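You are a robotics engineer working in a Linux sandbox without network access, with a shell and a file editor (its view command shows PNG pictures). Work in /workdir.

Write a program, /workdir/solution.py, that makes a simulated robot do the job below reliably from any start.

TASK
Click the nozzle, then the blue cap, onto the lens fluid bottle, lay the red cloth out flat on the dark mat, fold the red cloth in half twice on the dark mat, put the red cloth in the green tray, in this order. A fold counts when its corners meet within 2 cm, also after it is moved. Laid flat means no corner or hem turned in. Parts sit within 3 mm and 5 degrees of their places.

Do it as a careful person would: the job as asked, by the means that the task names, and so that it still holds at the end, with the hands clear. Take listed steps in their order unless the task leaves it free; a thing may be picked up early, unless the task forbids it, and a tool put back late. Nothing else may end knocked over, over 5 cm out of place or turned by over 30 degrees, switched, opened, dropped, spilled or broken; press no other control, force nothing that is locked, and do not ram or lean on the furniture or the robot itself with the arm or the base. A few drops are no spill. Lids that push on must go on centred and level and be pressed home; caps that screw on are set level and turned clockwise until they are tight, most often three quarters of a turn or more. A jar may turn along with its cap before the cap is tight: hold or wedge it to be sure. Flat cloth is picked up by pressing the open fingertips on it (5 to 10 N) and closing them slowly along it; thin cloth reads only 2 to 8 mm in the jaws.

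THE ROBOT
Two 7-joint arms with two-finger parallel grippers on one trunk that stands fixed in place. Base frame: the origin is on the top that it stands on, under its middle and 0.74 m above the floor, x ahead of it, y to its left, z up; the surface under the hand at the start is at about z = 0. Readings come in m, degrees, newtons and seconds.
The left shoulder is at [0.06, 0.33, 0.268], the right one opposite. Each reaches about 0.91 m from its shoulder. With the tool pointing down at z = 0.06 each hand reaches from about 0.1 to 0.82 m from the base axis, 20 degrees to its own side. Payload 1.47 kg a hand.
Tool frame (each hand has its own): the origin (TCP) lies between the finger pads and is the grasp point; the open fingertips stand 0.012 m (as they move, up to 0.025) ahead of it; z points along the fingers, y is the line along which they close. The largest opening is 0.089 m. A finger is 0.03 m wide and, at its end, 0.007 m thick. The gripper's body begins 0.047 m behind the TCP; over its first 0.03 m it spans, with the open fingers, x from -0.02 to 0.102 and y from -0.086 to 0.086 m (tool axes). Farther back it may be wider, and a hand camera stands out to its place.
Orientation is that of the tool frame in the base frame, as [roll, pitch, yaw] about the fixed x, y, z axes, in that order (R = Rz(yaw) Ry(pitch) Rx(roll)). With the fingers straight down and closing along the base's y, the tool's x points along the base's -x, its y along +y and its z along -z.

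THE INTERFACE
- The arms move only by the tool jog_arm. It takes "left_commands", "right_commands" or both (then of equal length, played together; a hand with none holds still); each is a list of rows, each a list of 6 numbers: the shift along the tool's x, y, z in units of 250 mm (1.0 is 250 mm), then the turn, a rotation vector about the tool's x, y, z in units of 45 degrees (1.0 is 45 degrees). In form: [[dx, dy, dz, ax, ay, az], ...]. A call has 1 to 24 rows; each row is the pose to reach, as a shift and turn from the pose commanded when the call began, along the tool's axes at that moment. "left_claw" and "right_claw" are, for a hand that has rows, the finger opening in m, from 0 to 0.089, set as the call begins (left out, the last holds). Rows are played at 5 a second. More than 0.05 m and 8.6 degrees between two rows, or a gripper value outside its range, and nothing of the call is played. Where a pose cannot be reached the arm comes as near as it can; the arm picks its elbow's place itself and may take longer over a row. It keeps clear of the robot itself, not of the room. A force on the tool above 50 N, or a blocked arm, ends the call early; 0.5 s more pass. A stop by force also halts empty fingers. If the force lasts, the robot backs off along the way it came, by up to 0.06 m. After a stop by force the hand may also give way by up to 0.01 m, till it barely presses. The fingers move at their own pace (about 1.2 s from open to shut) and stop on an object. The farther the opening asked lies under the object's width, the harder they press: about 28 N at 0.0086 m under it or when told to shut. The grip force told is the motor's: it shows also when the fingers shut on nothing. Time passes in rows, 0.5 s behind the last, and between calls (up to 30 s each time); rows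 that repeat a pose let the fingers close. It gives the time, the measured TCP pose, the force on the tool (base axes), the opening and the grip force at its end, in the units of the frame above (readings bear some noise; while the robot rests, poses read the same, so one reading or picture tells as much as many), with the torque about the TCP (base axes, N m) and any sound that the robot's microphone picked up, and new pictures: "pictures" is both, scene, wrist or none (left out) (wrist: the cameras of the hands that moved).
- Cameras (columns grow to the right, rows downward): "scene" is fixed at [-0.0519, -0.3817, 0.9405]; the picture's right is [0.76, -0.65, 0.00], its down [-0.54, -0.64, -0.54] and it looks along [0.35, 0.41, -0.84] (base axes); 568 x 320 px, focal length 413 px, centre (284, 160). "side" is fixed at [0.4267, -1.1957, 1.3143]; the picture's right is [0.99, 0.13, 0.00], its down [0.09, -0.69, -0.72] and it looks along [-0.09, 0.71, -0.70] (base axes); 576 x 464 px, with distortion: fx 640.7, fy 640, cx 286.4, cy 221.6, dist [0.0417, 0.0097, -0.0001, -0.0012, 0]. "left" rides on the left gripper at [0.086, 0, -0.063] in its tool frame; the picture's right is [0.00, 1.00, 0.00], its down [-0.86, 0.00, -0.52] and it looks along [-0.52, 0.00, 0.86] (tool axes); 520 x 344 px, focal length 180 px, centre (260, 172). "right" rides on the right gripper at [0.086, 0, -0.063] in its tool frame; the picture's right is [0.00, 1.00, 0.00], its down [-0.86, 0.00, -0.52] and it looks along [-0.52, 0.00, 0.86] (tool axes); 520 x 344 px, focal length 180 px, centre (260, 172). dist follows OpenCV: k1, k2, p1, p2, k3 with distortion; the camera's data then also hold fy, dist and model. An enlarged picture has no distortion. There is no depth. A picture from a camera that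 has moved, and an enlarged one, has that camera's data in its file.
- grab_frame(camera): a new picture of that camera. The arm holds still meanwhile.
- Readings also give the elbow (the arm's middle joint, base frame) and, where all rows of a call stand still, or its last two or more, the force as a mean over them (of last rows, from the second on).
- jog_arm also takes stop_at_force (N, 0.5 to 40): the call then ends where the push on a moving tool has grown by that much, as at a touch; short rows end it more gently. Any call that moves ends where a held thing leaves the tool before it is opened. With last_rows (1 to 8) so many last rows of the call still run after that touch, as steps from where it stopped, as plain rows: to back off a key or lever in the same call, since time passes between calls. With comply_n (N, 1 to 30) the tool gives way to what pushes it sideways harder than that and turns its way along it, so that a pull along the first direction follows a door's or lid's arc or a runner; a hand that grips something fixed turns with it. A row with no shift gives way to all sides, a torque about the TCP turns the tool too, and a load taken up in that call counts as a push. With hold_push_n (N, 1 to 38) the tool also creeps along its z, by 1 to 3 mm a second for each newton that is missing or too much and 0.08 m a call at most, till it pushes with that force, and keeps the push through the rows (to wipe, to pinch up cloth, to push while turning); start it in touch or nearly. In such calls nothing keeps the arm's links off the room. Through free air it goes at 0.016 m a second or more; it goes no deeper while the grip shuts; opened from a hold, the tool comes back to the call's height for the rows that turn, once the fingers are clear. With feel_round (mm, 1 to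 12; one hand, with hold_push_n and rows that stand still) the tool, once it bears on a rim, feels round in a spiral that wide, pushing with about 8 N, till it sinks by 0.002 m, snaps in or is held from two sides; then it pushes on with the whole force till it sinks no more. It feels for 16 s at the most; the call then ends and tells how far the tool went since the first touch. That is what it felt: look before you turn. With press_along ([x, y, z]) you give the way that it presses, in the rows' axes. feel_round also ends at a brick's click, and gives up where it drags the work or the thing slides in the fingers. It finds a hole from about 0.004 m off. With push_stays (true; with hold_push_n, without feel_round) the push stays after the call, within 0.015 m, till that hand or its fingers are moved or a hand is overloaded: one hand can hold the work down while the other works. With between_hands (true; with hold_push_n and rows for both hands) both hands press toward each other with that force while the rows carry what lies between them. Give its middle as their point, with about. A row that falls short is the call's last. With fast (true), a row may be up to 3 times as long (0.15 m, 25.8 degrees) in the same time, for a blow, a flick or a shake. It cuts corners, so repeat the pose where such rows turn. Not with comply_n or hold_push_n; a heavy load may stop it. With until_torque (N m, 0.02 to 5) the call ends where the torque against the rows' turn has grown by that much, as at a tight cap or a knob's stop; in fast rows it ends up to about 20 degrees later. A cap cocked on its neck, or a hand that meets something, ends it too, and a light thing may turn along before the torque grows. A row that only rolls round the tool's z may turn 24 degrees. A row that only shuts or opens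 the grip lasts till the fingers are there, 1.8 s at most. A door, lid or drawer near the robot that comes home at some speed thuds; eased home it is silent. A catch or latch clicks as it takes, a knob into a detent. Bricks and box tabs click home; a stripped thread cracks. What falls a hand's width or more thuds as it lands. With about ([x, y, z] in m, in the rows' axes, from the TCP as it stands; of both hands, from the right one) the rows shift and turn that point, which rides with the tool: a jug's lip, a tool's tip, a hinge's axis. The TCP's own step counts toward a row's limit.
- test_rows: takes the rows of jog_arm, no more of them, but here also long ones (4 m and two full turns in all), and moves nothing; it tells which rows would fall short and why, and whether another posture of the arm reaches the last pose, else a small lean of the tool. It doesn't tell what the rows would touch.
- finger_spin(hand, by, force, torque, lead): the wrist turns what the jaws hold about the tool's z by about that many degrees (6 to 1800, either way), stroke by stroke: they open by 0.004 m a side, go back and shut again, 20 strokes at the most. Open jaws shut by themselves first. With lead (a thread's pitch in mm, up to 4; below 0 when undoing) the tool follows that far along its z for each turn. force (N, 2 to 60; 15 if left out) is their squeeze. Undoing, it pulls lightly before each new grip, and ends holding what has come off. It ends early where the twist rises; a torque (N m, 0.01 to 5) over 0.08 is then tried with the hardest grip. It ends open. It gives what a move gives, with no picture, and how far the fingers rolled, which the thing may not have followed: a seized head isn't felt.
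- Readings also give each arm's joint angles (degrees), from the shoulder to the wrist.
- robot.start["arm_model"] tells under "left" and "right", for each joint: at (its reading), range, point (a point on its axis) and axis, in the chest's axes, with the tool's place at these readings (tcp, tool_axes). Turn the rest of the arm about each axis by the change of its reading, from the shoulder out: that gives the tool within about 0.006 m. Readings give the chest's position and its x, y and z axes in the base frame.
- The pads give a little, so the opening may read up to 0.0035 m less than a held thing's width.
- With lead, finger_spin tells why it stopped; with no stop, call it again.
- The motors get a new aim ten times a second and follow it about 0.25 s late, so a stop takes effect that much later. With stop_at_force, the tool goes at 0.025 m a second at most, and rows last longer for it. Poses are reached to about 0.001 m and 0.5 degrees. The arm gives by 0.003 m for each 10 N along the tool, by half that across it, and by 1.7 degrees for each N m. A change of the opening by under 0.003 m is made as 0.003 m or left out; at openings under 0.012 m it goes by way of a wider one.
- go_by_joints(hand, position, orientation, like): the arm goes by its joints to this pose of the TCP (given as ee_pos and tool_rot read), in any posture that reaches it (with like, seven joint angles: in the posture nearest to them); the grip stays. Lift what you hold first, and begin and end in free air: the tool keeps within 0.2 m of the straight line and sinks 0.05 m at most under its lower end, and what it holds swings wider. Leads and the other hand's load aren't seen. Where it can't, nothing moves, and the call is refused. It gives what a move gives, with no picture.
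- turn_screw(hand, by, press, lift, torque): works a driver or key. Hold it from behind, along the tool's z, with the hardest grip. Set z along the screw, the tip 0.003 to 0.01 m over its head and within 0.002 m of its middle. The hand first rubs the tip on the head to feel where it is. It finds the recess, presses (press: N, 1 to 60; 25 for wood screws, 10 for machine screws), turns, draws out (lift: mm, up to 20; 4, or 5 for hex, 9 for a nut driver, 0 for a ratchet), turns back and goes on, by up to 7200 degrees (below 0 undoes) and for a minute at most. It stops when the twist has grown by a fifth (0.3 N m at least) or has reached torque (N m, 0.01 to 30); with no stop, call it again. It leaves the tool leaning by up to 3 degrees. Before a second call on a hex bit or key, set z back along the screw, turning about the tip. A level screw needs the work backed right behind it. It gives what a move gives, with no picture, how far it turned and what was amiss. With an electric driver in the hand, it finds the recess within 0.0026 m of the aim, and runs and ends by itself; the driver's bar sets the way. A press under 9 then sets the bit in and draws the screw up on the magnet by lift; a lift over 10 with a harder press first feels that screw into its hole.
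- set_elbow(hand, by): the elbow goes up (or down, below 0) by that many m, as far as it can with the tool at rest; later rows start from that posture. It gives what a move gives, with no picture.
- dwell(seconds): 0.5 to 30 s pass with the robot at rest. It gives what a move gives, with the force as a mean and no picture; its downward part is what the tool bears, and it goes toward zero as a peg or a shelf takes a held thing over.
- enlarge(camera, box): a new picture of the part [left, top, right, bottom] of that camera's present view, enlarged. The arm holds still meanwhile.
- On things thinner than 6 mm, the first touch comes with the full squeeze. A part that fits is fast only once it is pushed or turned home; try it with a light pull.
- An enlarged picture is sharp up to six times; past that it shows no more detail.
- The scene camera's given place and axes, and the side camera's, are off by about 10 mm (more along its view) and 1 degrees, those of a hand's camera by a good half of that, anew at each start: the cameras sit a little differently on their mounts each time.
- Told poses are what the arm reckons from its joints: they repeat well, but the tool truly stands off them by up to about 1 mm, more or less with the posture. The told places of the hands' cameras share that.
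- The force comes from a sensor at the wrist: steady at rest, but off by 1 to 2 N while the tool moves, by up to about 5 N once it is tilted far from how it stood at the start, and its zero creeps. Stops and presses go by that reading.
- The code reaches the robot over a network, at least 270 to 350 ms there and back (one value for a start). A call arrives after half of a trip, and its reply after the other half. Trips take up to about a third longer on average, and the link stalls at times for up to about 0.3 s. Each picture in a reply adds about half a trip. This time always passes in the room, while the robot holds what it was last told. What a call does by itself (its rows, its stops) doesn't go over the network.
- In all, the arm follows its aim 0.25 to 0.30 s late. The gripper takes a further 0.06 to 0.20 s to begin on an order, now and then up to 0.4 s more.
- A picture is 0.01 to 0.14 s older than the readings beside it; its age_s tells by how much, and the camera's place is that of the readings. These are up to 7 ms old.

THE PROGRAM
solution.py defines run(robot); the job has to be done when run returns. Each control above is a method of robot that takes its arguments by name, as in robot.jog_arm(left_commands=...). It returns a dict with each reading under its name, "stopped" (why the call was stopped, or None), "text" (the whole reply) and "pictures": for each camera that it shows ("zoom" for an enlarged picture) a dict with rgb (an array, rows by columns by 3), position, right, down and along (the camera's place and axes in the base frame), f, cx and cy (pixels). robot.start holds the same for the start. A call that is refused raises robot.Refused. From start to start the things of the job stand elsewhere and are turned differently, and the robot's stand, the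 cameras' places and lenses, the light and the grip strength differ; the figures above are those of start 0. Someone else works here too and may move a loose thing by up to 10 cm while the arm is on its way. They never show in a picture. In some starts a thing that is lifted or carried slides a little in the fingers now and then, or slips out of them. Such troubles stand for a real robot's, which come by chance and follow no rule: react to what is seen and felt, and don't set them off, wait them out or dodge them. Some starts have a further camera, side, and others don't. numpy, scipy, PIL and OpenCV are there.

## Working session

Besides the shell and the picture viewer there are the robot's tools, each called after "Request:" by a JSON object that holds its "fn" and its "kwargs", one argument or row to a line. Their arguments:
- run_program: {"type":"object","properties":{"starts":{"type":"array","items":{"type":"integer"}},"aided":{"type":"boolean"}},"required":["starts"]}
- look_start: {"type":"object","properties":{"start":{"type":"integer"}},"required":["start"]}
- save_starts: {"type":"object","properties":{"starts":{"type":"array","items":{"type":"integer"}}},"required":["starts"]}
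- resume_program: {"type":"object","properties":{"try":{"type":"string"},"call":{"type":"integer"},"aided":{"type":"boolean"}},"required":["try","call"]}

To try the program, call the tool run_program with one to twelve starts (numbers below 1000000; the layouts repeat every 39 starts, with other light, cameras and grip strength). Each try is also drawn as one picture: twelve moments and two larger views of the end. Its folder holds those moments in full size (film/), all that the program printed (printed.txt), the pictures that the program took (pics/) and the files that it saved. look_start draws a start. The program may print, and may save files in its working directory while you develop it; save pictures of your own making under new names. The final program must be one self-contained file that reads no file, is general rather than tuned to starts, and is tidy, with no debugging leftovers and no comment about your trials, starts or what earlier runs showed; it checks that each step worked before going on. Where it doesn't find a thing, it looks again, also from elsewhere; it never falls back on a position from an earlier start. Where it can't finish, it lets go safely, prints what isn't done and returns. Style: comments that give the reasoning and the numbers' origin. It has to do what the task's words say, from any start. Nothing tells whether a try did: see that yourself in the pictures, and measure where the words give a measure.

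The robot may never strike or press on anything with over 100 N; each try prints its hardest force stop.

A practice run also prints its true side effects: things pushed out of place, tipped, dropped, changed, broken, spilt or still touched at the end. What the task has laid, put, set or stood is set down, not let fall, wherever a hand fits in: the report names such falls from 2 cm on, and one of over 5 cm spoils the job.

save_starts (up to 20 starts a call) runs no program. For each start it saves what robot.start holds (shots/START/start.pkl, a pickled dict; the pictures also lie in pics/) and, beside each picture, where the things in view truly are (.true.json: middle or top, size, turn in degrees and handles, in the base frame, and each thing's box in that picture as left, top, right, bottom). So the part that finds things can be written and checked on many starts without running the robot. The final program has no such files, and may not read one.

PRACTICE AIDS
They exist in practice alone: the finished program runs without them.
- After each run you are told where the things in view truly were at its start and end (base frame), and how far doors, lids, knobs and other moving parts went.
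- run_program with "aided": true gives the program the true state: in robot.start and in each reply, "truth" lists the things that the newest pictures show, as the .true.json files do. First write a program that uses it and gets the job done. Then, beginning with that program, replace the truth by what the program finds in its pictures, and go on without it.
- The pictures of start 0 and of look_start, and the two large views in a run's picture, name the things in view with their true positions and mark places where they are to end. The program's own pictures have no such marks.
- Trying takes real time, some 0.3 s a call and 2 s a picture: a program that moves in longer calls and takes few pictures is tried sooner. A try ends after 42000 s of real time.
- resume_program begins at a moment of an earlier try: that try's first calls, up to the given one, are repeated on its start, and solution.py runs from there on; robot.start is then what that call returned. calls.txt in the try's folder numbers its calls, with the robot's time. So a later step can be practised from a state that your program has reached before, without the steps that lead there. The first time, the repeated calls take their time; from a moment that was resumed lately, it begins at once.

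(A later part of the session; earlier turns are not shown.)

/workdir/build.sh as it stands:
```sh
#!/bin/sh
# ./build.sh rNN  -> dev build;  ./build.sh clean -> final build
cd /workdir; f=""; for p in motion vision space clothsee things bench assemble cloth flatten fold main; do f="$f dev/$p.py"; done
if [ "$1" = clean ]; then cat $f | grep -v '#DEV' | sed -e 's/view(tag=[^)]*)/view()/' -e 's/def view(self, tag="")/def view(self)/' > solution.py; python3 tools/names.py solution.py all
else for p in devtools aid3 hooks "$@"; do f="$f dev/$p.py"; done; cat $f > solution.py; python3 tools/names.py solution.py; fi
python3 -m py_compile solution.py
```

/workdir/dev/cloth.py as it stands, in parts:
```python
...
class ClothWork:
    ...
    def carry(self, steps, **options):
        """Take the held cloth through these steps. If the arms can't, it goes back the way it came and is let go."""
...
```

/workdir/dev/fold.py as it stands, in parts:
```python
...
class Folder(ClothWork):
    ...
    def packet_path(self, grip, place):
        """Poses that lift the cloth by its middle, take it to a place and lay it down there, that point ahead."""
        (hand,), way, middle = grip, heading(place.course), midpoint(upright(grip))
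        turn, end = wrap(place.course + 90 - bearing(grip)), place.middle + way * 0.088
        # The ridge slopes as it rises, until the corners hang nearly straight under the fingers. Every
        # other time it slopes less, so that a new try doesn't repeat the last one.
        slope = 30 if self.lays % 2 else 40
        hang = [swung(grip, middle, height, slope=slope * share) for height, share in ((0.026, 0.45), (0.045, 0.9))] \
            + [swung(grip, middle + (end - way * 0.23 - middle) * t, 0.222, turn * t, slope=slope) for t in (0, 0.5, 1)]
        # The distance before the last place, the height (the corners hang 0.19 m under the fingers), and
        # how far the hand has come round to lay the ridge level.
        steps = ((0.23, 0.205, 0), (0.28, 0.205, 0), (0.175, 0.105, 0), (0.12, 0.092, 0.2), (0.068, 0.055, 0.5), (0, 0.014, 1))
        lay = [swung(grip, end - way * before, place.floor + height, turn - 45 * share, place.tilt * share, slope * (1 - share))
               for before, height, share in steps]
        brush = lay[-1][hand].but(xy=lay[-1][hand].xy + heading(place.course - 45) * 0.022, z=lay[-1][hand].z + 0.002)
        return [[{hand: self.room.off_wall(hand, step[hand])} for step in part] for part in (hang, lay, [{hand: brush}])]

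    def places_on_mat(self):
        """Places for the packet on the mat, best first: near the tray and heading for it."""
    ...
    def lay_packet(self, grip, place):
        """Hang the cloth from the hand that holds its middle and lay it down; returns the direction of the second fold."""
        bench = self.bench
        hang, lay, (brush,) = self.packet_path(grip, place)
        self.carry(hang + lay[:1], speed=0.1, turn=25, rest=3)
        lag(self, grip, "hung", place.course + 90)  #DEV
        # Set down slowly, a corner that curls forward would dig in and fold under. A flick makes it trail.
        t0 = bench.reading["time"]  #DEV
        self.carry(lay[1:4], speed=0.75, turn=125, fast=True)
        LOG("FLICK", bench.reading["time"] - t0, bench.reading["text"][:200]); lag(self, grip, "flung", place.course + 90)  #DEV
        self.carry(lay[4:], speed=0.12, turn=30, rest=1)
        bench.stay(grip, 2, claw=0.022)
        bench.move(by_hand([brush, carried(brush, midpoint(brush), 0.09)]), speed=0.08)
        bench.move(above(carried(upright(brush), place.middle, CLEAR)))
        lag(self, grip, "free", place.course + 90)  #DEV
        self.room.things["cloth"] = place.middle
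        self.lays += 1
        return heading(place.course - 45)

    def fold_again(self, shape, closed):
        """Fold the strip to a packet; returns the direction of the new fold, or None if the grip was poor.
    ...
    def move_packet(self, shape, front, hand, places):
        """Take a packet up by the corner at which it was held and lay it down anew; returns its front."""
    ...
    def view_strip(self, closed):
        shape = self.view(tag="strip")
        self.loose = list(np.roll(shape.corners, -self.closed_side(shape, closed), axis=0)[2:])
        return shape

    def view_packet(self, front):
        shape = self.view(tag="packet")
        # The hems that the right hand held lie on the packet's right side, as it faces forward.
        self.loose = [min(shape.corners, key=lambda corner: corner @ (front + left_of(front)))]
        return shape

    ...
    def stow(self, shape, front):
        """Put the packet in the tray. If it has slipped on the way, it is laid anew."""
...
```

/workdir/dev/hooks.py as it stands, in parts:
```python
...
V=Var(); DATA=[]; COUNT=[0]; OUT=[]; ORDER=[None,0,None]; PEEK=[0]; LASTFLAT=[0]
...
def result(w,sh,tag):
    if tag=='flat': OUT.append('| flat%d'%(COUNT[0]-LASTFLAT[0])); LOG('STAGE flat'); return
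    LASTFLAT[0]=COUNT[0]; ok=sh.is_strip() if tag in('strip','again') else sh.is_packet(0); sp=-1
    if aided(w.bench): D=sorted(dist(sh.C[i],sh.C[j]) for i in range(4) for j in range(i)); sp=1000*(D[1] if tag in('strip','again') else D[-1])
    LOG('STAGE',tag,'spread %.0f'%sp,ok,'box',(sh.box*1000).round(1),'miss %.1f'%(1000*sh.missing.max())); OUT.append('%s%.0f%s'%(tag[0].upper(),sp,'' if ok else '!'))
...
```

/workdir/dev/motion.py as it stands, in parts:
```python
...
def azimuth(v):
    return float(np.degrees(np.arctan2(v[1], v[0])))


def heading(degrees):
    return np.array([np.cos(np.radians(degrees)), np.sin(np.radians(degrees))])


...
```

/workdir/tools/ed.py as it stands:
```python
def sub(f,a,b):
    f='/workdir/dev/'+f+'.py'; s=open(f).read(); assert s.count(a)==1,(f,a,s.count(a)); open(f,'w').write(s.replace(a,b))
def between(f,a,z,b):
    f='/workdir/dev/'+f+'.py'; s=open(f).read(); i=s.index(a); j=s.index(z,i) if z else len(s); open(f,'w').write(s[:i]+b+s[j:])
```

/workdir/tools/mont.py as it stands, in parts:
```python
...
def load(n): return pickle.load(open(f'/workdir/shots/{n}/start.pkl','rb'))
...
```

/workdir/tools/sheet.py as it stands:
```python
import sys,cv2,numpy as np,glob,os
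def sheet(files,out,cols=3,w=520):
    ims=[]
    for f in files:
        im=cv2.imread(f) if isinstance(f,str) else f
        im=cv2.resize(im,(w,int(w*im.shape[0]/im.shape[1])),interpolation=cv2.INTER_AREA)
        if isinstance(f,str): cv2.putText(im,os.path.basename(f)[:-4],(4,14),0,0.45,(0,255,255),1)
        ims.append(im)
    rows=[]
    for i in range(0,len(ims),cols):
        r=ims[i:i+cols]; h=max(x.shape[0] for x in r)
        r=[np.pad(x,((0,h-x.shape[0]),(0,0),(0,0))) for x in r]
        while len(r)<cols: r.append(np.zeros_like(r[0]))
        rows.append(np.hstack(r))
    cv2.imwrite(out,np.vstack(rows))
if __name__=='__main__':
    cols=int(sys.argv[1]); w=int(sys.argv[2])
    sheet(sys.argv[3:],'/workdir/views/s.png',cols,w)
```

View /workdir/views/s.png

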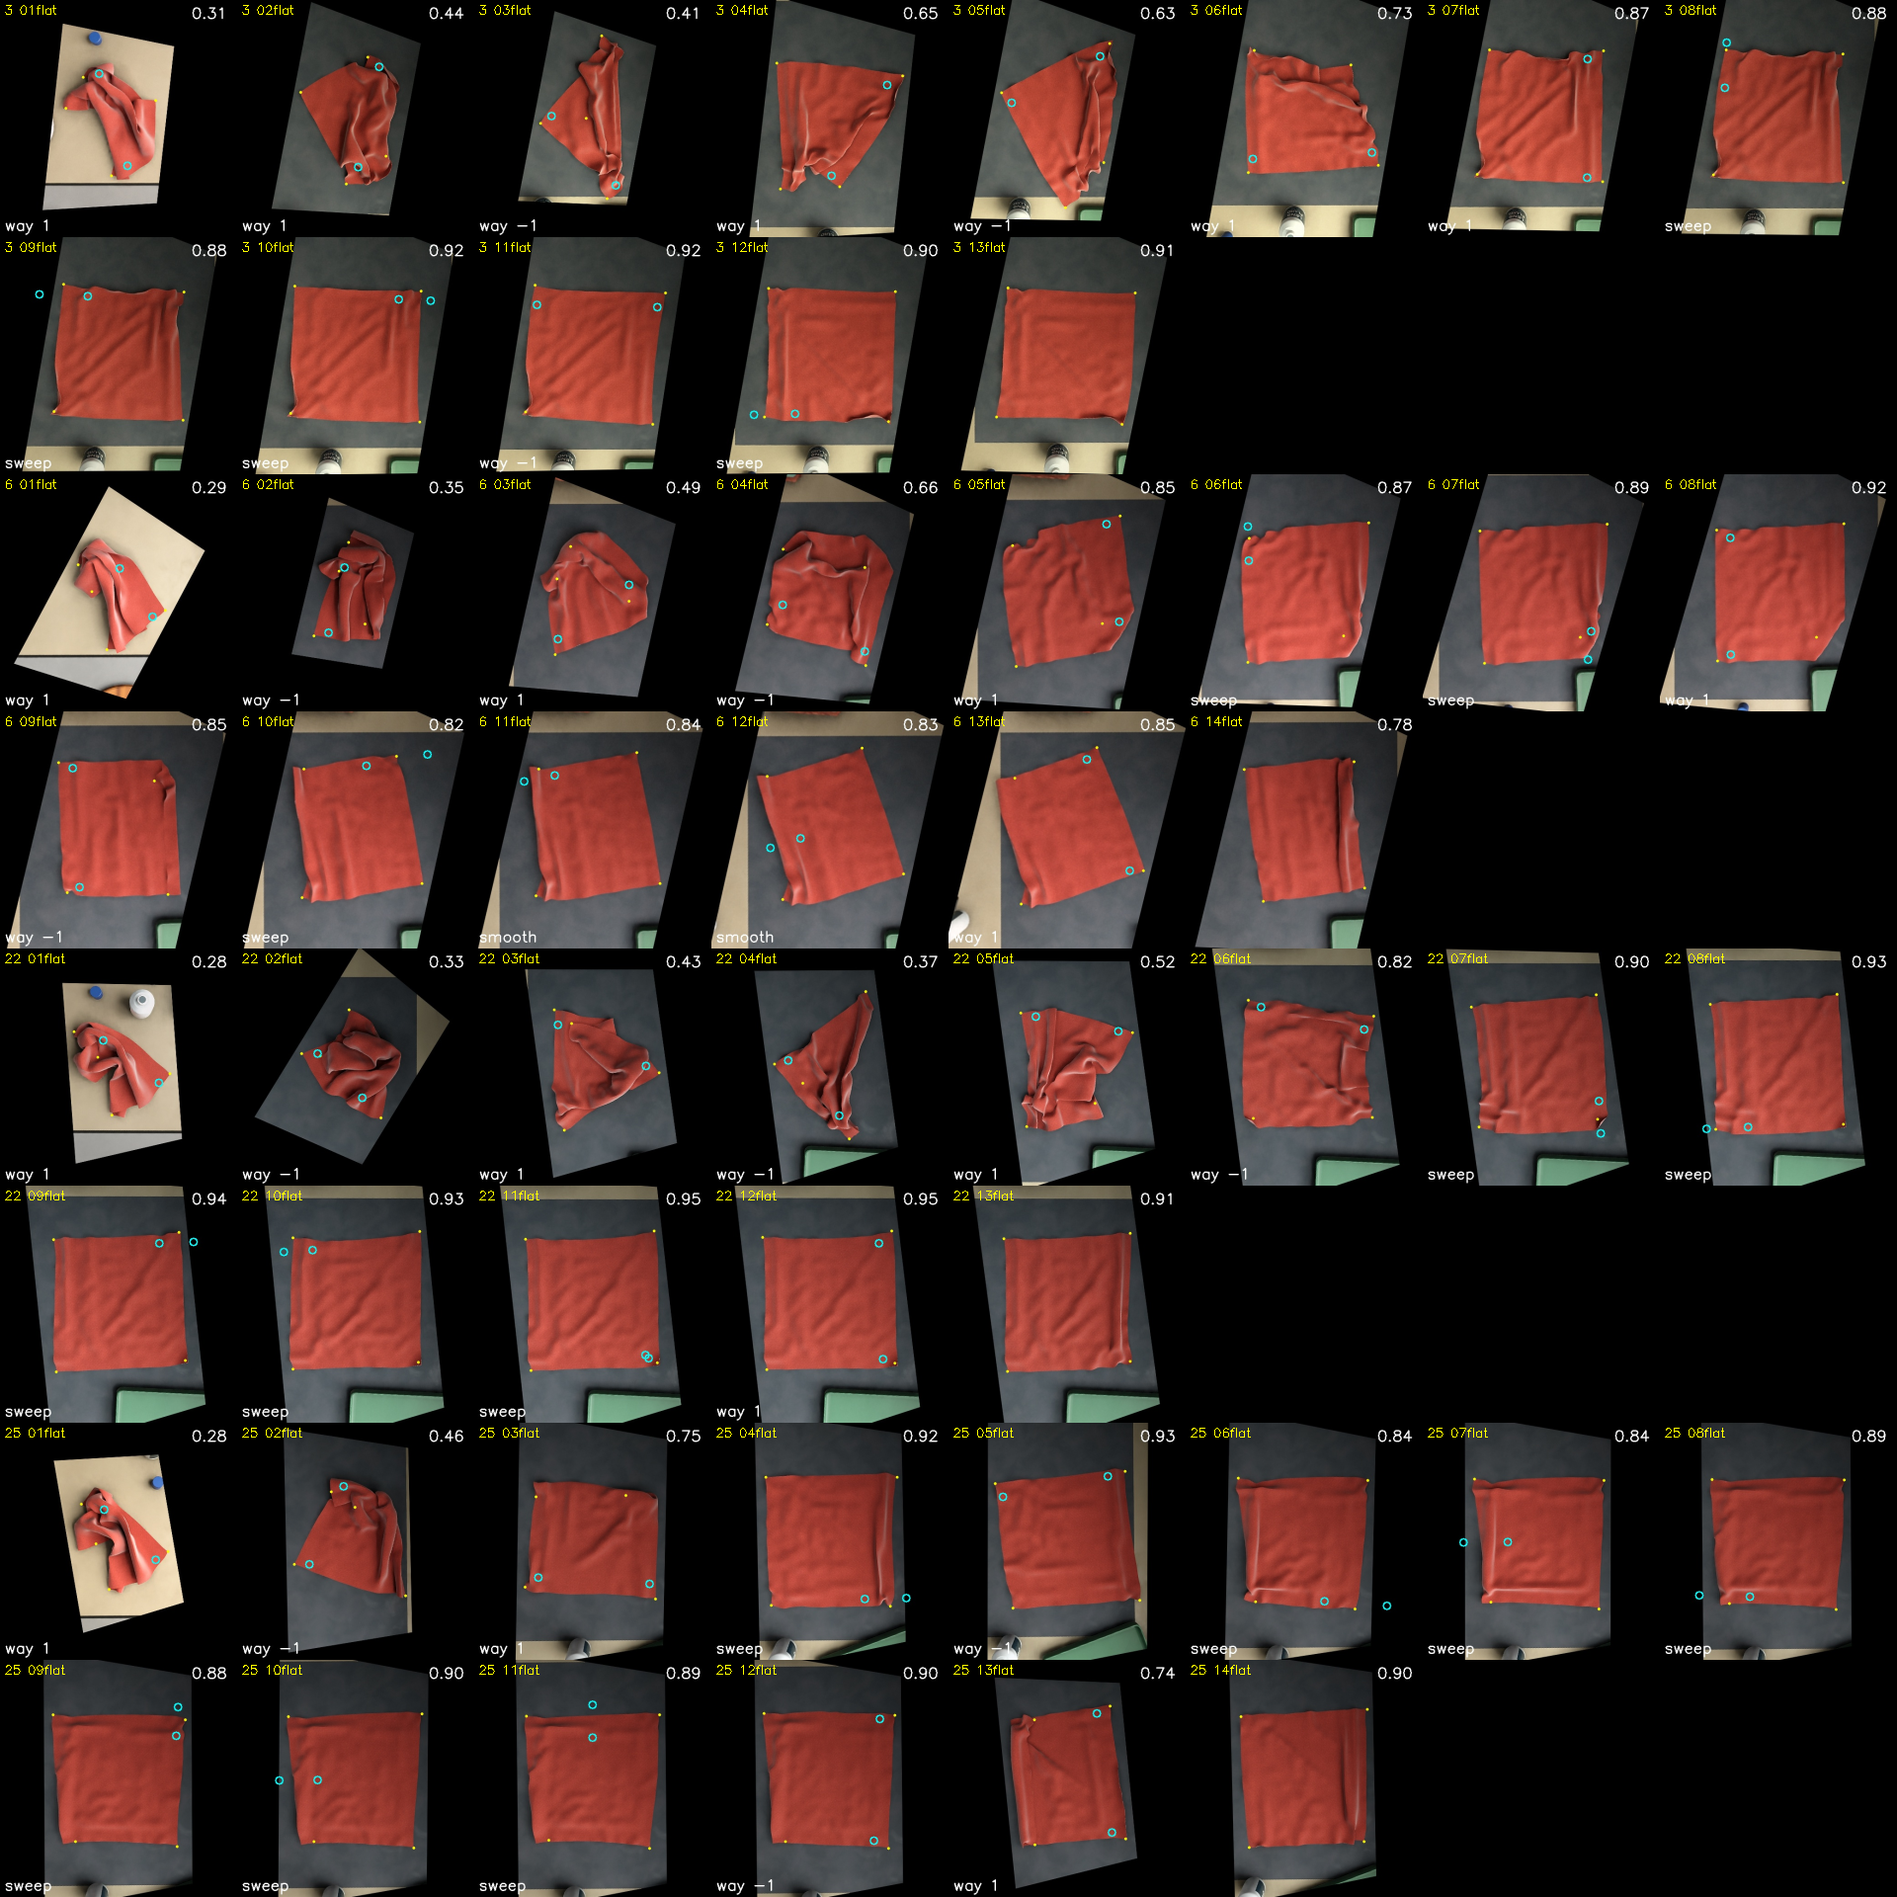

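```bash
cd /workdir && for s in 25 3 22; do echo == $s; grep -E '^(LOOK|FAULTS|SKEW)' runs/083_start$s/log.txt | sed 's/flat call [0-9]* //; s/np.float64//g' | cut -c1-175 | tail -n +3 | head -22; done
```

```text
== 25
LOOK 3 t 142.3 area 0.790 open 0.75 top 0.028 sides [273. 254. 281. 226.] miss [ 9. 10.  7. -1.] d [197, 199, 287, 236, 299, 345] [(3, 90), (None, 112), (None, 81), (2, 82)] h
FAULTS [(66, 0, 0.02), (48, 0, 0.5), (51, 0, 0.98), (42, 1, 0.02), (11, 1, 0.5), (11, 1, 0.98), (51, 2, 0.02), (48, 2, 0.5), (66, 2, 0.98), (11, 3, 0.02), (11, 3, 0.5), (42, 3
LOOK 4 t 196.1 area 0.950 open 0.92 top 0.014 sides [277. 289. 273. 290.] miss [2. 1. 9. 6.] d [281, 261, 283, 288, 393, 394] [(None, 168), (2, 99), (3, 100), (0, 89), (1, 105
FAULTS [(8, 0, 0.98), (16, 1, 0.5), (27, 1, 0.98), (8, 2, 0.02), (27, 3, 0.02), (16, 3, 0.5)] angles [106.  91. 106.  91.] on mat True rehung 1
LOOK 5 t 231.6 area 0.967 open 0.93 top 0.011 sides [279. 279. 293. 288.] miss [ 0. -1. 11.  5.] d [276, 279, 285, 286, 407, 388] [(2, 84), (3, 101), (0, 90), (1, 100)] hems [
FAULTS [(48, 0, 0.98), (8, 1, 0.98), (48, 2, 0.02), (8, 3, 0.02)] angles [107.  90. 109.  90.] on mat False rehung 1
LOOK 6 t 282.0 area 0.881 open 0.84 top 0.023 sides [287. 267. 237. 301.] miss [11. -2.  1.  9.] d [219, 283, 284, 274, 362, 385] [(1, 100), (2, 85), (3, 88), (None, 74)] hems
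FAULTS [(16, 0, 0.98), (9, 1, 0.02), (31, 1, 0.5), (44, 1, 0.98), (16, 2, 0.02), (44, 3, 0.02), (31, 3, 0.5), (9, 3, 0.98)] angles [ 93.  97.  82. 104.] on mat True rehung 2
LOOK 7 t 316.6 area 0.881 open 0.84 top 0.022 sides [285. 264. 248. 289.] miss [10. -2. -5. -2.] d [237, 282, 284, 272, 364, 395] [(1, 76), (2, 87), (3, 88), (None, 66)] hems 
FAULTS [(13, 0, 0.5), (16, 0, 0.98), (10, 1, 0.02), (26, 1, 0.5), (30, 1, 0.98), (16, 2, 0.02), (13, 2, 0.5), (30, 3, 0.02), (26, 3, 0.5), (10, 3, 0.98)] angles [94. 98. 81. 8
LOOK 8 t 349.5 area 0.918 open 0.89 top 0.018 sides [299. 266. 256. 289.] miss [10.  2.  0. -1.] d [234, 285, 290, 275, 370, 394] [(1, 79), (2, 87), (3, 92), (None, 79)] hems 
FAULTS [(13, 0, 0.5), (13, 0, 0.98), (12, 1, 0.5), (33, 1, 0.98), (13, 2, 0.02), (13, 2, 0.5), (33, 3, 0.02), (12, 3, 0.5)] angles [94. 98. 83. 85.] on mat True rehung 2
LOOK 9 t 380.2 area 0.915 open 0.88 top 0.014 sides [295. 275. 253. 286.] miss [10.  3.  3. -1.] d [223, 279, 290, 282, 360, 397] [(1, 83), (2, 91), (3, 90), (None, 97)] hems 
FAULTS [(11, 0, 0.02), (10, 0, 0.5), (17, 1, 0.5), (36, 1, 0.98), (10, 2, 0.5), (11, 2, 0.98), (36, 3, 0.02), (17, 3, 0.5)] angles [95. 97. 99. 83.] on mat True rehung 2
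LOOK 10 t 410.1 area 0.927 open 0.9 top 0.014 sides [296. 271. 248. 300.] miss [ 7.  2.  1. -0.] d [219, 295, 293, 280, 367, 398] [(1, 89), (2, 93), (3, 92), (None, 98)] hems 
FAULTS [(9, 0, 0.98), (19, 1, 0.5), (40, 1, 0.98), (9, 2, 0.02), (40, 3, 0.02), (19, 3, 0.5)] angles [97. 98. 98. 87.] on mat True rehung 2
LOOK 11 t 442.6 area 0.931 open 0.89 top 0.015 sides [299. 267. 259. 291.] miss [7. 2. 4. 3.] d [222, 294, 292, 276, 367, 396] [(1, 86), (2, 92), (3, 93), (None, 98)] hems [28
FAULTS [(13, 0, 0.5), (10, 0, 0.98), (9, 1, 0.5), (36, 1, 0.98), (10, 2, 0.02), (13, 2, 0.5), (36, 3, 0.02), (9, 3, 0.5)] angles [96. 99. 98. 87.] on mat True rehung 2
LOOK 12 t 473.7 area 0.935 open 0.9 top 0.016 sides [288. 288. 249. 295.] miss [ 3.  4. -1. -0.] d [226, 292, 287, 285, 367, 403] [(1, 79), (2, 90), (3, 88), (None, 96)] hems 
FAULTS [(22, 1, 0.5), (35, 1, 0.98), (35, 3, 0.02), (22, 3, 0.5)] angles [97. 96. 96. 82.] on mat True rehung 2
LOOK 13 t 527.1 area 0.780 open 0.74 top 0.026 sides [225. 280. 234. 290.] miss [-1.  7.  1.  2.] d [200, 274, 169, 293, 329, 346] [(0, 83), (3, 79), (None, 160), (None, 100),
FAULTS [(13, 0, 0.98), (69, 1, 0.02), (61, 1, 0.5), (58, 1, 0.98), (13, 2, 0.02), (58, 3, 0.02), (61, 3, 0.5), (69, 3, 0.98)] angles [ 89. 101.  86.  84.] on mat True rehung 0
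== 3
LOOK 3 t 152.7 area 0.413 open 0.41 top 0.029 sides [183. 356. 183. 356.] miss [ 22. 106. 117.  18.] d [234, 220, 182, 184, 357, 101] [(2, 85), (None, 140), (None, 173), (None
LOOK 4 t 200.8 area 0.669 open 0.65 top 0.039 sides [278. 286. 278. 286.] miss [ 28.   5.  11. 118.] d [278, 276, 130, 280, 365, 304] [(None, 114), (None, 132), (None, 160), (
LOOK 5 t 260.2 area 0.658 open 0.63 top 0.029 sides [272. 292. 272. 292.] miss [ 14.   6.  10. 139.] d [261, 288, 130, 262, 373, 271] [(None, 162), (None, 136), (None, 95), (N
LOOK 6 t 308.1 area 0.759 open 0.73 top 0.031 sides [288. 277. 288. 277.] miss [71. 11.  4. 12.] d [270, 286, 228, 216, 371, 326] [(2, 91), (None, 167), (None, 123), (3, 92), 
LOOK 7 t 354.3 area 0.893 open 0.87 top 0.023 sides [261. 278. 276. 283.] miss [ 1. 10.  3.  7.] d [276, 287, 250, 275, 388, 381] [(1, 101), (2, 86), (None, 131), (3, 92), (0,
FAULTS [(17, 0, 0.5), (34, 0, 0.98), (39, 1, 0.02), (19, 1, 0.5), (12, 1, 0.98), (34, 2, 0.02), (17, 2, 0.5), (12, 3, 0.02), (19, 3, 0.5), (39, 3, 0.98)] angles [ 93. 101.  61
LOOK 8 t 408.2 area 0.909 open 0.88 top 0.022 sides [257. 283. 282. 284.] miss [-1. 12.  4.  4.] d [286, 282, 256, 276, 389, 388] [(1, 91), (None, 143), (2, 108), (None, 160),
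FAULTS [(12, 0, 0.5), (45, 0, 0.98), (32, 1, 0.02), (17, 1, 0.5), (45, 2, 0.02), (12, 2, 0.5), (17, 3, 0.5), (32, 3, 0.98)] angles [107. 102.  61.  96.] on mat True rehung 1
LOOK 9 t 436.0 area 0.915 open 0.88 top 0.023 sides [256. 286. 279. 284.] miss [-0.  6.  5.  4.] d [284, 281, 265, 281, 388, 397] [(1, 92), (None, 153), (2, 107), (None, 162),
FAULTS [(26, 1, 0.02), (17, 1, 0.5), (17, 3, 0.5), (26, 3, 0.98)] angles [107.  91.  62.  93.] on mat True rehung 1
LOOK 10 t 471.5 area 0.956 open 0.92 top 0.024 sides [280. 290. 272. 288.] miss [0. 4. 5. 3.] d [285, 287, 277, 280, 393, 405] [(1, 91), (2, 100), (3, 90), (0, 63)] hems [276.
FAULTS [(13, 1, 0.02), (10, 1, 0.5), (10, 3, 0.5), (13, 3, 0.98)] angles [102.  94.  63.  96.] on mat True rehung 1
LOOK 11 t 503.1 area 0.961 open 0.92 top 0.024 sides [292. 279. 267. 293.] miss [1. 9. 2. 3.] d [281, 289, 287, 280, 404, 399] [(1, 92), (2, 90), (3, 92), (0, 61)] hems [282. 
FAULTS [(23, 0, 0.98), (23, 2, 0.02)] angles [94. 96. 62. 96.] on mat True rehung 1
LOOK 12 t 553.4 area 0.944 open 0.9 top 0.022 sides [278. 297. 273. 275.] miss [2. 4. 9. 3.] d [286, 278, 282, 273, 393, 397] [(0, 58), (1, 96), (2, 84), (3, 93)] hems [276. 2
FAULTS [(12, 1, 0.02), (15, 1, 0.5), (27, 1, 0.98), (27, 3, 0.02), (15, 3, 0.5), (12, 3, 0.98)] angles [99. 90. 98. 58.] on mat True rehung 2
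LOOK 13 t 578.4 area 0.949 open 0.91 top 0.017 sides [284. 284. 286. 273.] miss [ 3.  2.  0. 10.] d [290, 279, 284, 276, 390, 408] [(0, 61), (1, 90), (2, 81), (3, 82)] hems [2
== 22
LOOK 3 t 156.6 area 0.447 open 0.43 top 0.053 sides [252. 237. 252. 237.] miss [ 82. 104.   7.   4.] d [221, 49, 265, 243, 268, 235] [(3, 99), (0, 84), (None, 128), (None, 107
LOOK 4 t 215.3 area 0.382 open 0.37 top 0.038 sides [261. 235. 261. 235.] miss [  3.   7.  30. 166.] d [159, 244, 256, 232, 325, 75] [(None, 71), (None, 143), (2, 70), (None, 
LOOK 5 t 268.0 area 0.536 open 0.52 top 0.036 sides [245. 267. 245. 267.] miss [ 5. 27. 70. 63.] d [158, 175, 249, 249, 310, 256] [(None, 75), (None, 130), (2, 81), (None, 142
LOOK 6 t 317.6 area 0.852 open 0.82 top 0.021 sides [275. 286. 277. 239.] miss [-1. 13. 22. 15.] d [260, 261, 222, 277, 374, 347] [(2, 101), (None, 165), (3, 92), (0, 106), (N
FAULTS [(65, 0, 0.02), (27, 0, 0.5), (42, 0, 0.98), (13, 1, 0.02), (21, 1, 0.5), (69, 1, 0.98), (42, 2, 0.02), (27, 2, 0.5), (65, 2, 0.98), (69, 3, 0.02), (21, 3, 0.5), (13, 3
LOOK 7 t 370.8 area 0.949 open 0.9 top 0.017 sides [275. 287. 274. 297.] miss [ 8.  3. 14. 20.] d [261, 273, 275, 264, 387, 371] [(None, 137), (2, 101), (3, 99), (None, 179), 
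FAULTS [(21, 0, 0.02), (19, 0, 0.98), (15, 1, 0.02), (16, 1, 0.5), (59, 1, 0.98), (19, 2, 0.02), (21, 2, 0.98), (59, 3, 0.02), (16, 3, 0.5), (15, 3, 0.98)] angles [100. 102. 1
LOOK 8 t 402.9 area 0.976 open 0.93 top 0.015 sides [275. 292. 281. 296.] miss [ 1.  3. 13.  8.] d [281, 285, 279, 274, 398, 393] [(1, 101), (2, 86), (3, 100), (0, 104)] hems 
FAULTS [(10, 0, 0.98), (10, 1, 0.02), (13, 1, 0.5), (34, 1, 0.98), (10, 2, 0.02), (34, 3, 0.02), (13, 3, 0.5), (10, 3, 0.98)] angles [ 88. 104. 107.  98.] on mat True rehung 1
LOOK 9 t 435.4 area 0.986 open 0.94 top 0.015 sides [274. 293. 294. 288.] miss [1. 1. 9. 6.] d [284, 281, 276, 290, 407, 392] [(1, 102), (2, 85), (3, 99), (0, 100)] hems [275.
FAULTS [(13, 1, 0.02), (13, 3, 0.98)] angles [ 90. 104. 104.  97.] on mat True rehung 1
LOOK 10 t 468.0 area 0.968 open 0.93 top 0.015 sides [284. 277. 287. 287.] miss [2. 3. 8. 2.] d [276, 287, 278, 288, 410, 388] [(0, 104), (1, 97), (2, 89), (3, 96)] hems [276.
FAULTS [(10, 0, 0.5), (10, 1, 0.02), (10, 2, 0.5), (10, 3, 0.98)] angles [ 94.  99. 108.  95.] on mat True rehung 1
LOOK 11 t 500.6 area 0.980 open 0.95 top 0.015 sides [284. 283. 286. 290.] miss [ 5. -4.  6.  5.] d [278, 289, 283, 288, 408, 396] [(1, 100), (2, 92), (3, 88), (0, 104)] hems 
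FAULTS [] angles [ 95.  96. 108. 105.] on mat True rehung 1
SKEW [0.4064 0.3983]
LOOK 12 t 529.5 area 0.991 open 0.95 top 0.016 sides [282. 285. 290. 291.] miss [ 4. -4.  6.  5.] d [282, 290, 283, 290, 409, 401] [(1, 102), (2, 93), (3, 89), (0, 101)] hems 
FAULTS [] angles [ 96.  95. 107.  99.] on mat True rehung 1
SKEW [0.4057 0.404 ]
LOOK 13 t 586.0 area 0.945 open 0.91 top 0.015 sides [274. 290. 266. 295.] miss [ 3. -4.  7.  9.] d [270, 281, 277, 291, 405, 386] [(1, 75), (2, 98), (3, 89), (0, 100)] hems [
```

```bash
cd /workdir && grep -h -B3 -A2 "^FLICK" runs/083_start9/log.txt | grep "^  #" | cut -c1-200; grep -c "on mat False" runs/08[0-3]_start*/log.txt | grep -v ":0"; python3 - <<'EOF'
import glob,json,collections
c=collections.Counter()
for s in range(39):
    for f in glob.glob(f'/workdir/shots/{s}/pics/*.true.json')[:4]:
        T={q['name']:q for q in json.load(open(f))['things']}
        if 'dark mat' in T: q=T['dark mat']; c[tuple(q.get('top',q.get('centre'))[:2])]+=1; break
print(c)
EOF
```

```text
  #180 jog_arm t370.9 real1525 {} | l n5 [0.2949, 0.2096, 0.225] F[0.3, 0.3, 0.7] w0.0032 g10.2 J[45, -41, 13, 158, -32, 73, 112] 
  #182 jog_arm t372.9 real1538 {'fast': True} | l n3 [0.3739, 0.1336, 0.1143] F[0.3, -0.3, 0.9] w0.0032 g10.6 J[33, -6, 14, 148, -44, 48, 114] 
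  #202 jog_arm t408.8 real1693 {} | l n10 [0.297, 0.2131, 0.2264] F[0.1, -0.1, 0.5] w0.0027 g28.3 J[55, -44, -3, 157, -33, 75, 109] 
  #204 jog_arm t411.0 real1712 {'fast': True} | l n3 [0.3768, 0.1367, 0.115] F[-0.1, 0.2, 0.4] w0.0027 g27.9 J[54, -8, -11, 148, -38, 45, 106] 
  #227 jog_arm t454.4 real1910 {} | r n6 [0.5778, 0.0588, 0.2283] F[-0.4, -0.4, -0.1] w0.0027 g27.6 J[96, 32, -62, 109, 0, 25, 46] 
  #229 jog_arm t456.5 real1932 {'fast': True} | r n3 [0.5811, -0.05, 0.1177] F[0.1, -0.1, 0.0] w0.0027 g28.2 J[81, 29, -50, 124, 6, 11, 44] 
runs/082_start12/log.txt:1
runs/082_start22/log.txt:1
runs/083_start25/log.txt:1
runs/083_start6/log.txt:1
Counter({(0.405, 0.18): 14, (0.355, 0.23): 11, (0.405, 0.23): 7, (0.405, 0.08): 3, (0.405, 0.13): 2, (0.355, 0.18): 1, (0.355, 0.13): 1})
```

```bash
cd /workdir && cat > /tmp/c3.py <<'EOF'
import sys; sys.path.insert(0,'/workdir/tools'); from chain import *
TR={}
pre={'0':[0],'5':[.05,0],'10':[.1,.05,0],'14':[.14,.07,0],'0-10':[0,.05,.1,.05,0],'0-7':[0,.035,.07,.035,0],'10h':[.1,.05,0,0],'7':[.07,0],'7h':[.07,0,0]}
post={'a':[(.043,.18),(.08,.147)],'b':[(.035,.17),(.08,.15)],'c':[(.05,.205),(.1,.15)],'d':[(.06,.165),(.1,.145)],'e':[(.07,.15)],'f':[(.07,.19),(.12,.14)],'g':[(.048,.195),(.088,.167),(.125,.135)],'h':[(.043,.18),(.08,.147),(.125,.13)]}
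for (a,A),(b,B) in itertools.product(pre.items(),post.items()): TR[a+' '+b]=[(x,.205) for x in A]+B
TR['now']=[(0,.222),(.006,.2),(.012,.185),(.03,.179),(.047,.172),(.065,.166),(.082,.16),(.1,.147)]
ok=sim(list(TR.values()),curls=(45,55,65,75,85,100),mu=0.5,taus=(0.06,0.15))
for s,k,o in sorted(zip(-ok.sum((1,2)),map(str,TR),ok),key=lambda r:r[0]): print(-s,k,o.sum(0),o.sum(1))
EOF
time python3 /tmp/c3.py | awk 'NR<=32 || /now/ || / 0 [ah]/'
```

```text
41 14 d [8 8 8 8 7 2] [6 5 5 4 6 5 5 5]
38 0-7 d [8 8 8 8 4 2] [6 4 5 4 6 4 5 4]
37 10 e [8 7 7 6 6 3] [6 5 6 3 6 5 5 1]
37 14 f [8 8 8 7 4 2] [6 4 5 4 6 4 5 3]
36 0-10 h [8 8 8 8 3 1] [5 4 5 4 6 4 4 4]
35 10 d [8 8 8 7 4 0] [5 4 5 4 5 4 5 3]
35 14 h [8 8 8 8 3 0] [5 4 5 4 5 4 4 4]
35 0-10 b [8 8 8 6 4 1] [5 4 5 3 6 4 5 3]
35 0-10 d [6 6 6 8 6 3] [3 5 5 4 3 5 6 4]
35 0-10 f [6 7 8 7 5 2] [4 4 5 4 5 5 5 3]
35 7 f [8 8 8 6 4 1] [5 5 5 4 6 3 4 3]
34 10 f [8 8 8 7 3 0] [5 4 5 4 5 4 4 3]
34 10 h [8 8 8 6 4 0] [5 5 5 4 5 3 4 3]
34 14 b [8 8 8 6 4 0] [5 4 5 3 5 4 5 3]
34 0-10 a [8 8 8 7 2 1] [5 4 4 3 6 4 4 4]
34 0-7 h [8 8 8 7 3 0] [5 5 4 4 5 4 4 3]
34 7 d [8 7 7 7 5 0] [5 5 5 4 5 4 5 1]
33 5 f [8 8 8 6 3 0] [5 4 5 4 5 3 4 3]
33 5 h [8 8 8 6 3 0] [5 5 5 4 4 3 4 3]
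33 14 a [8 8 8 7 2 0] [5 4 4 3 5 4 4 4]
33 0-7 f [8 8 8 6 3 0] [5 3 5 4 5 4 4 3]
33 7 h [8 8 8 6 3 0] [5 4 5 4 5 3 4 3]
32 5 d [8 7 7 6 4 0] [5 4 5 3 5 5 4 1]
31 14 e [6 6 5 5 5 4] [1 5 6 4 2 5 6 2]
31 0-7 a [8 8 8 5 2 0] [5 3 4 3 5 4 4 3]
31 0-7 b [8 8 7 6 2 0] [5 4 4 3 5 4 4 2]
31 7 a [8 8 8 5 2 0] [5 4 4 3 5 3 4 3]
31 7 e [6 6 6 5 5 3] [6 5 6 0 6 5 3 0]
30 10 a [8 8 8 4 2 0] [5 3 4 3 5 3 4 3]
30 10 b [8 7 7 6 2 0] [5 4 4 3 5 4 4 1]
30 0-10 e [6 6 6 5 4 3] [0 5 6 4 0 6 6 3]
29 0 h [8 8 6 4 3 0] [5 5 5 4 3 2 3 2]
17 0 a [8 7 2 0 0 0] [3 2 3 2 2 2 2 1]
9 now [4 4 1 0 0 0] [2 2 3 2 0 0 0 0]
real	0m11.265s
user	0m11.183s
sys	0m0.144s
```

```bash
cd /workdir && for r in 082_start2 082_start12 082_start23 080_start1 080_start7 080_start10 082_start5 083_start5 082_start25; do echo "== $r"; awk '/^LOOK/{l=$0} /^FAULTS/{f=$0} /^STAGE flat/{print l; print f; exit}' runs/$r/log.txt | sed 's/np.float64//g' | cut -c1-250; grep "^OFF" runs/$r/log.txt | head -4 | cut -c1-150; done
```

```text
== 082_start2
LOOK 18 flat call 393 t 847.4 area 1.034 open 0.99 top 0.016 sides [292. 298. 294. 292.] miss [4. 1. 4. 3.] d [284, 290, 288, 294, 411, 407] [(0, 106), (3, 88), (2, 98), (1, 94)] hems [287. 295. 288. 292.]
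FAULTS [] angles [ 93. 100. 103. 105.] on mat True rehung 1
OFF before 1 e [146, -142, 145, -139] u [148, 147, -147, -142]
OFF hung 1 e [2, -3, -1, -18] u [148, 147, -144, -141] z [38, 31, 34, 42] top 0.179 spread 19
OFF laid 1 e [-143, -146, -135, -128] u [144, 144, -149, -142] z [4, 5, 7, 25] top 0.025 spread 20
OFF released 1 e [-140, -143, -132, -126] u [144, 144, -148, -142] z [4, 5, 7, 25] top 0.025 spread 20
== 082_start12
LOOK 19 flat call 422 t 836.6 area 1.043 open 0.99 top 0.014 sides [295. 298. 293. 296.] miss [ 4.  4. -0.  5.] d [290, 287, 294, 291, 414, 408] [(1, 100), (0, 96), (3, 97), (2, 76)] hems [290. 295. 291. 291.]
FAULTS [] angles [102. 101.  84. 109.] on mat True rehung 2
OFF before 1 e [147, -147, 145, -144] u [144, 146, -147, -141]
OFF hung 1 e [5, -4, 10, -18] u [141, 145, -149, -131] z [32, 32, 33, 36] top 0.179 spread 33
OFF laid 1 e [-145, -148, -131, -132] u [139, 141, -154, -140] z [1, 5, 7, 22] top 0.022 spread 21
OFF released 1 e [-142, -144, -128, -129] u [139, 141, -154, -140] z [1, 5, 7, 21] top 0.021 spread 20
== 082_start23
LOOK 23 flat call 541 t 1184.7 area 1.007 open 0.96 top 0.012 sides [291. 299. 282. 288.] miss [2. 4. 4. 8.] d [279, 289, 290, 292, 407, 406] [(0, 97), (3, 84), (2, 101), (1, 91)] hems [287. 288. 281. 292.]
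FAULTS [] angles [ 87. 104.  94. 103.] on mat True rehung 1
OFF before 1 e [147, -144, 145, -135] u [149, 145, -142, -144]
OFF hung 1 e [13, -1, 18, -6] u [145, 141, -144, -149] z [35, 31, 42, 51] top 0.179 spread 26
OFF laid 1 e [-144, -146, -127, -114] u [142, 136, -151, -155] z [3, 4, 3, 8] top 0.02 spread 14
OFF released 1 e [-143, -144, -105, -88] u [130, 123, -161, -163] z [3, 4, 2, 11] top 0.015 spread 19
== 080_start1
LOOK 10 flat call 223 t 491.4 area 0.998 open 0.94 top 0.01 sides [283. 289. 286. 294.] miss [ 6.  0. -2.  4.] d [289, 282, 291, 288, 412, 401] [(2, 101), (3, 107), (0, 94), (1, 97)] hems [284. 291. 282. 290.]
FAULTS [] angles [109.  99.  98. 101.] on mat True rehung 2
OFF before 1 e [146, -143, 146, -145] u [149, 139, -139, -143]
OFF hung 1 e [8, 6, 9, 7] u [145, 136, -144, -153] z [32, 33, 37, 39] top 0.18 spread 10
OFF laid 1 e [-146, -146, -130, -131] u [140, 137, -153, -158] z [6, 7, 1, 3] top 0.02 spread 6
OFF released 1 e [-146, -146, -108, -90] u [129, 117, -160, -171] z [5, 8, 2, 2] top 0.016 spread 21
== 080_start7
LOOK 5 flat call 99 t 200.3 area 1.037 open 0.98 top 0.014 sides [295. 296. 291. 296.] miss [8. 3. 3. 4.] d [284, 286, 296, 293, 408, 410] [(0, 76), (1, 101), (2, 98), (3, 99)] hems [285. 293. 294. 288.]
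FAULTS [] angles [108. 102. 102.  87.] on mat True rehung 0
OFF before 1 e [147, -149, 145, -138] u [147, 147, -139, -145]
OFF hung 1 e [6, 1, -8, -23] u [148, 143, -142, -140] z [31, 30, 34, 39] top 0.179 spread 16
OFF laid 1 e [-147, -148, -134, -129] u [145, 142, -147, -147] z [1, 1, 2, 18] top 0.019 spread 17
OFF released 1 e [-144, -145, -131, -126] u [145, 142, -147, -148] z [1, 1, 2, 18] top 0.018 spread 17
== 080_start10
LOOK 6 flat call 117 t 236.5 area 1.017 open 0.96 top 0.008 sides [287. 293. 294. 291.] miss [-3.  6.  2.  1.] d [291, 287, 296, 296, 412, 415] [(0, 96), (1, 79), (2, 94), (3, 94)] hems [286. 295. 296. 291.]
FAULTS [] angles [86. 98. 98. 93.] on mat True rehung 0
OFF before 1 e [146, -141, 148, -148] u [149, 152, -142, -144]
OFF hung 1 e [8, -5, 13, 4] u [147, 159, -141, -136] z [33, 51, 31, 33] top 0.18 spread 26
OFF laid 1 e [-146, -126, -139, -140] u [146, 158, -145, -139] z [1, 1, 1, 2] top 0.02 spread 23
OFF released 1 e [-143, -124, -136, -137] u [146, 157, -145, -139] z [1, 1, 1, 2] top 0.014 spread 22
== 082_start5
LOOK 11 flat call 219 t 451.8 area 1.009 open 0.97 top 0.009 sides [292. 281. 293. 294.] miss [ 0.  4. -0.  5.] d [285, 287, 296, 290, 410, 409] [(2, 100), (3, 93), (0, 98), (1, 91)] hems [288. 287. 289. 293.]
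FAULTS [] angles [ 99. 104.  91. 103.] on mat True rehung 1
OFF before 1 e [145, -145, 146, -142] u [148, 142, -148, -143]
OFF hung 1 e [-7, -8, 6, -13] u [148, 147, -145, -136] z [34, 33, 33, 33] top 0.18 spread 21
OFF laid 1 e [-146, -146, -131, -131] u [143, 142, -152, -147] z [1, 2, 3, 12] top 0.019 spread 10
OFF released 1 e [-143, -144, -128, -128] u [143, 141, -152, -147] z [1, 2, 4, 12] top 0.013 spread 9
== 083_start5
LOOK 6 flat call 127 t 260.0 area 1.026 open 0.98 top 0.008 sides [287. 293. 293. 298.] miss [ 3.  4. -1.  5.] d [297, 286, 288, 293, 413, 410] [(0, 94), (1, 97), (2, 93), (3, 85)] hems [285. 288. 293. 294.]
FAULTS [] angles [101. 103.  87.  99.] on mat True rehung 0
OFF before 1 e [140, -146, 149, -144] u [152, 144, -145, -144]
OFF hung 1 e [-2, -17, 7, 2] u [147, 138, -146, -144] z [34, 33, 32, 35] top 0.18 spread 17
OFF laid 1 e [-143, -146, -133, -132] u [146, 138, -152, -149] z [1, 1, 1, 7] top 0.022 spread 8
OFF released 1 e [-140, -143, -131, -129] u [146, 138, -151, -149] z [1, 1, 1, 8] top 0.008 spread 8
== 082_start25
LOOK 7 flat call 131 t 270.9 area 1.026 open 0.98 top 0.006 sides [290. 294. 294. 291.] miss [ 2. -0. -0. -1.] d [296, 293, 295, 293, 415, 417] [(0, 82), (1, 93), (2, 93), (3, 83)] hems [289. 294. 294. 293.]
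FAULTS [] angles [101.  98.  90.  87.] on mat True rehung 0
OFF before 1 e [151, -142, 145, -148] u [144, 147, -152, -148]
OFF hung 1 e [0, -4, 20, 9] u [143, 147, -148, -149] z [32, 32, 33, 31] top 0.18 spread 12
OFF laid 1 e [-145, -145, -131, -136] u [141, 143, -155, -153] z [1, 2, 1, 3] top 0.02 spread 5
OFF released 1 e [-142, -142, -128, -133] u [141, 143, -155, -153] z [1, 2, 1, 3] top 0.01 spread 5
```

```bash
cd /workdir && cat > /tmp/e.py <<'EOF'
exec(open('/workdir/tools/ed.py').read())
sub('fold','(end - way * 0.23 - middle) * t, 0.222','(end - way * 0.14 - middle) * t, 0.222')
sub('fold','steps = ((0.23, 0.205, 0), (0.28, 0.205, 0), (0.175, 0.105, 0), (0.12, 0.092, 0.2), (0.068, 0.055, 0.5), (0, 0.014, 1))',
 '''steps = ((0.14, 0.205, 0), (0.21, 0.205, 0), (0.28, 0.205, 0), (0.22, 0.165, 0), (0.18, 0.143, 0),
                 (0.068, 0.055, 0.5), (0, 0.014, 1))
        steps = V.now.get("steps", steps)  #DEV''')
sub('fold','self.carry(lay[1:4], speed=0.75','self.carry(lay[1:-2], speed=0.75')
sub('fold','self.carry(lay[4:], speed=0.12','self.carry(lay[-2:], speed=0.12')
EOF
python3 /tmp/e.py; cat > dev/r42.py <<'EOF'
RESUME='082_start5'
def experiment(fo,closed,s):
    b=fo.bench; shape=fo.view_strip(closed); e=heading(azimuth(closed)-90); V.now.update(s)
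    ORDER[2]=sorted(range(4),key=lambda k:((shape.C[k,:2]-shape.middle)@e<0,shape.C[k,2]))
    front=fo.fold_again(shape,closed); shape=fo.view_packet(front); result(fo,shape,'packet')
    for k in range(s.get('n',1)):
        front=fo.move_packet(shape,front,'left',fo.places_on_mat()); shape=fo.view_packet(front); result(fo,shape,'packet')
    if s.get('tray'): fo.stow(shape,front)
EOF
echo "n=1" > queue.txt; ./build.sh r42 res2; grep -n -B6 -A1 "STAGE strip" runs/082_start5/log.txt | cut -c1-120
```

```text
266-  #242 jog_arm t498.4 real1066 {'right_claw': 0.089} | r n1 [0.5327, 0.1357, 0.1998] F[-0.3, -0.1, 0.3] w0.0888 g0.2
267-  #243 go_by_joints t500.8 real1067 {'hand': 'right'} | r n0 [0.3598, -0.0358, 0.2] F[-0.2, 0.1, 0.7] w0.0888 g0.0 J
268-  #244 go_by_joints t503.4 real1069 {'hand': 'right'} | r n0 [0.3301, -0.2709, 0.2996] F[0.1, 0.2, 0.2] w0.0888 g0.0
269-  #245 jog_arm t505.4 real1070 {'left_claw': 0.089} | l n1 [0.3784, 0.3573, 0.1998] F[-0.1, 0.0, -0.3] w0.0888 g0.1 
270-  #246 go_by_joints t508.2 real1072 {'hand': 'left'} | l n0 [0.338, 0.2092, 0.3371] F[-0.1, -0.2, -0.1] w0.0888 g0.1
271-LOOK 12 strip call 248 t 508.2 area 0.519 open 0.51 top 0.013 sides [149. 299. 146. 291.] miss [ 2.  4.  3. -1.] d [
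272:STAGE strip spread 9 True box [150.7 299.2] miss 4.3
273-PACKET room 0.002 Place(middle=array([0.4647, 0.1506]), course=-45, tilt=35, floor=0.0) yaw [38] tray -5
```

Request:
{"fn": "resume_program", "kwargs": {
  "try": "082_start5",
  "call": 246,
  "aided": true
}}

```text
start 5: the program ran to its end; ended at 593 s after 49 calls; force stops 0; side effects: none; picture: runs/084_start5/film.png
truly, at the start (base frame, m): lens fluid bottle middle [0.129, 0.038, 0.037], turned -63.0 degrees; white dropper nozzle middle [0.327, -0.136, 0.014], turned 64.0 degrees; blue dropper cap middle [0.128, -0.04, 0.01], turned -149.0 degrees; red cloth middle [0.27, -0.279, 0.014], its own corners [[0.184, -0.219, 0.001], [0.226, -0.3, 0.001], [0.275, -0.408, 0.001], [0.384, -0.327, 0.001]], 28% lying open; dark mat top [0.405, 0.18, 0.0], turned 90.0 degrees; cloth tray top [0.523, -0.09, 0.004], turned -84.0 degrees; green tray middle [0.523, -0.09, 0.011], turned -84.0 degrees
truly, at the end (base frame, m): lens fluid bottle middle [0.129, 0.038, 0.037], turned -63.0 degrees; white dropper nozzle middle [0.327, -0.136, 0.014], turned 64.0 degrees; blue dropper cap middle [0.128, -0.04, 0.01], turned -149.0 degrees; red cloth middle [0.46, 0.132, 0.009], its own corners [[0.385, 0.19, 0.001], [0.435, 0.115, 0.001], [0.411, 0.196, 0.001], [0.398, 0.198, 0.001]], 24% lying open; dark mat top [0.405, 0.18, 0.0], turned 90.0 degrees; cloth tray top [0.523, -0.09, 0.004], turned -84.0 degrees; green tray middle [0.523, -0.09, 0.011], turned -84.0 degrees
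n=1
P32! P91! t592
```

```bash
cd /workdir; grep -E '^(ST |STAGE|FLICK|PINCH)|fast' runs/084_start5/log.txt | cut -c1-170; python3 tools/sheet.py 3 500 runs/084_start5/v_*.jpg
```

```text
PINCH [('left', 0.0028, 28.2)]
ST hung   way   9  25 -21 -13 | u   4  -4  -7   7 | z  -3   3   3  -2 | OI  11 FB   3  -2 | ptp 13 spread 45 | at -20 -184 w 28
  #17 jog_arm t534.3 real1699 {'fast': True} | l n4 [0.3886, 0.2045, 0.1614] F[0.0, -0.1, -0.1] w0.0028 g28.2 J[21, -20, 20, 154, -45, 50, 116] 
FLICK 2.199999999999932 time: 534.3
ST flung  way   0  21 -14  -7 | u   5 -10  -3   9 | z  -0  -0  -0   1 | OI  13 FB  -7  -4 | ptp 19 spread 36 | at -22 -142 w 28
ST free   way  -0  18 -10  -8 | u   7 -10  -3   7 | z   0   0   0   0 | OI  14 FB  -7  -1 | ptp 18 spread 32 | at -19 -174 w 216
STAGE packet spread 32 False box [152.2 154.5] miss 9.0
PINCH [('left', 0.0044, 5.9)]
ST hung   way   8  15 -15  -8 | u  10  -3 -10   4 | z  -4   4   3  -4 | OI  13 FB   7   6 | ptp 20 spread 31 | at -28 -180 w 44
  #39 jog_arm t576.6 real1870 {'fast': True} | l n4 [0.3903, 0.2054, 0.1644] F[0.0, -0.2, 0.0] w0.0044 g5.2 J[51, -21, -15, 152, -45, 54, 111] 
FLICK 2.0 time: 576.6
ST flung  way  -7  53 -29 -18 | u   6 -32  23   3 | z   0   0   0   0 | OI   8 FB -55   3 | ptp 55 spread 99 | at  -9 -142 w 44
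ST free   way -12  62 -27 -23 | u  18 -23  -5  10 | z   0   0   0   0 | OI  28 FB -18   8 | ptp 40 spread 91 | at -24 -174 w 223
STAGE packet spread 91 False box [151.4 152.1] miss 9.6
```

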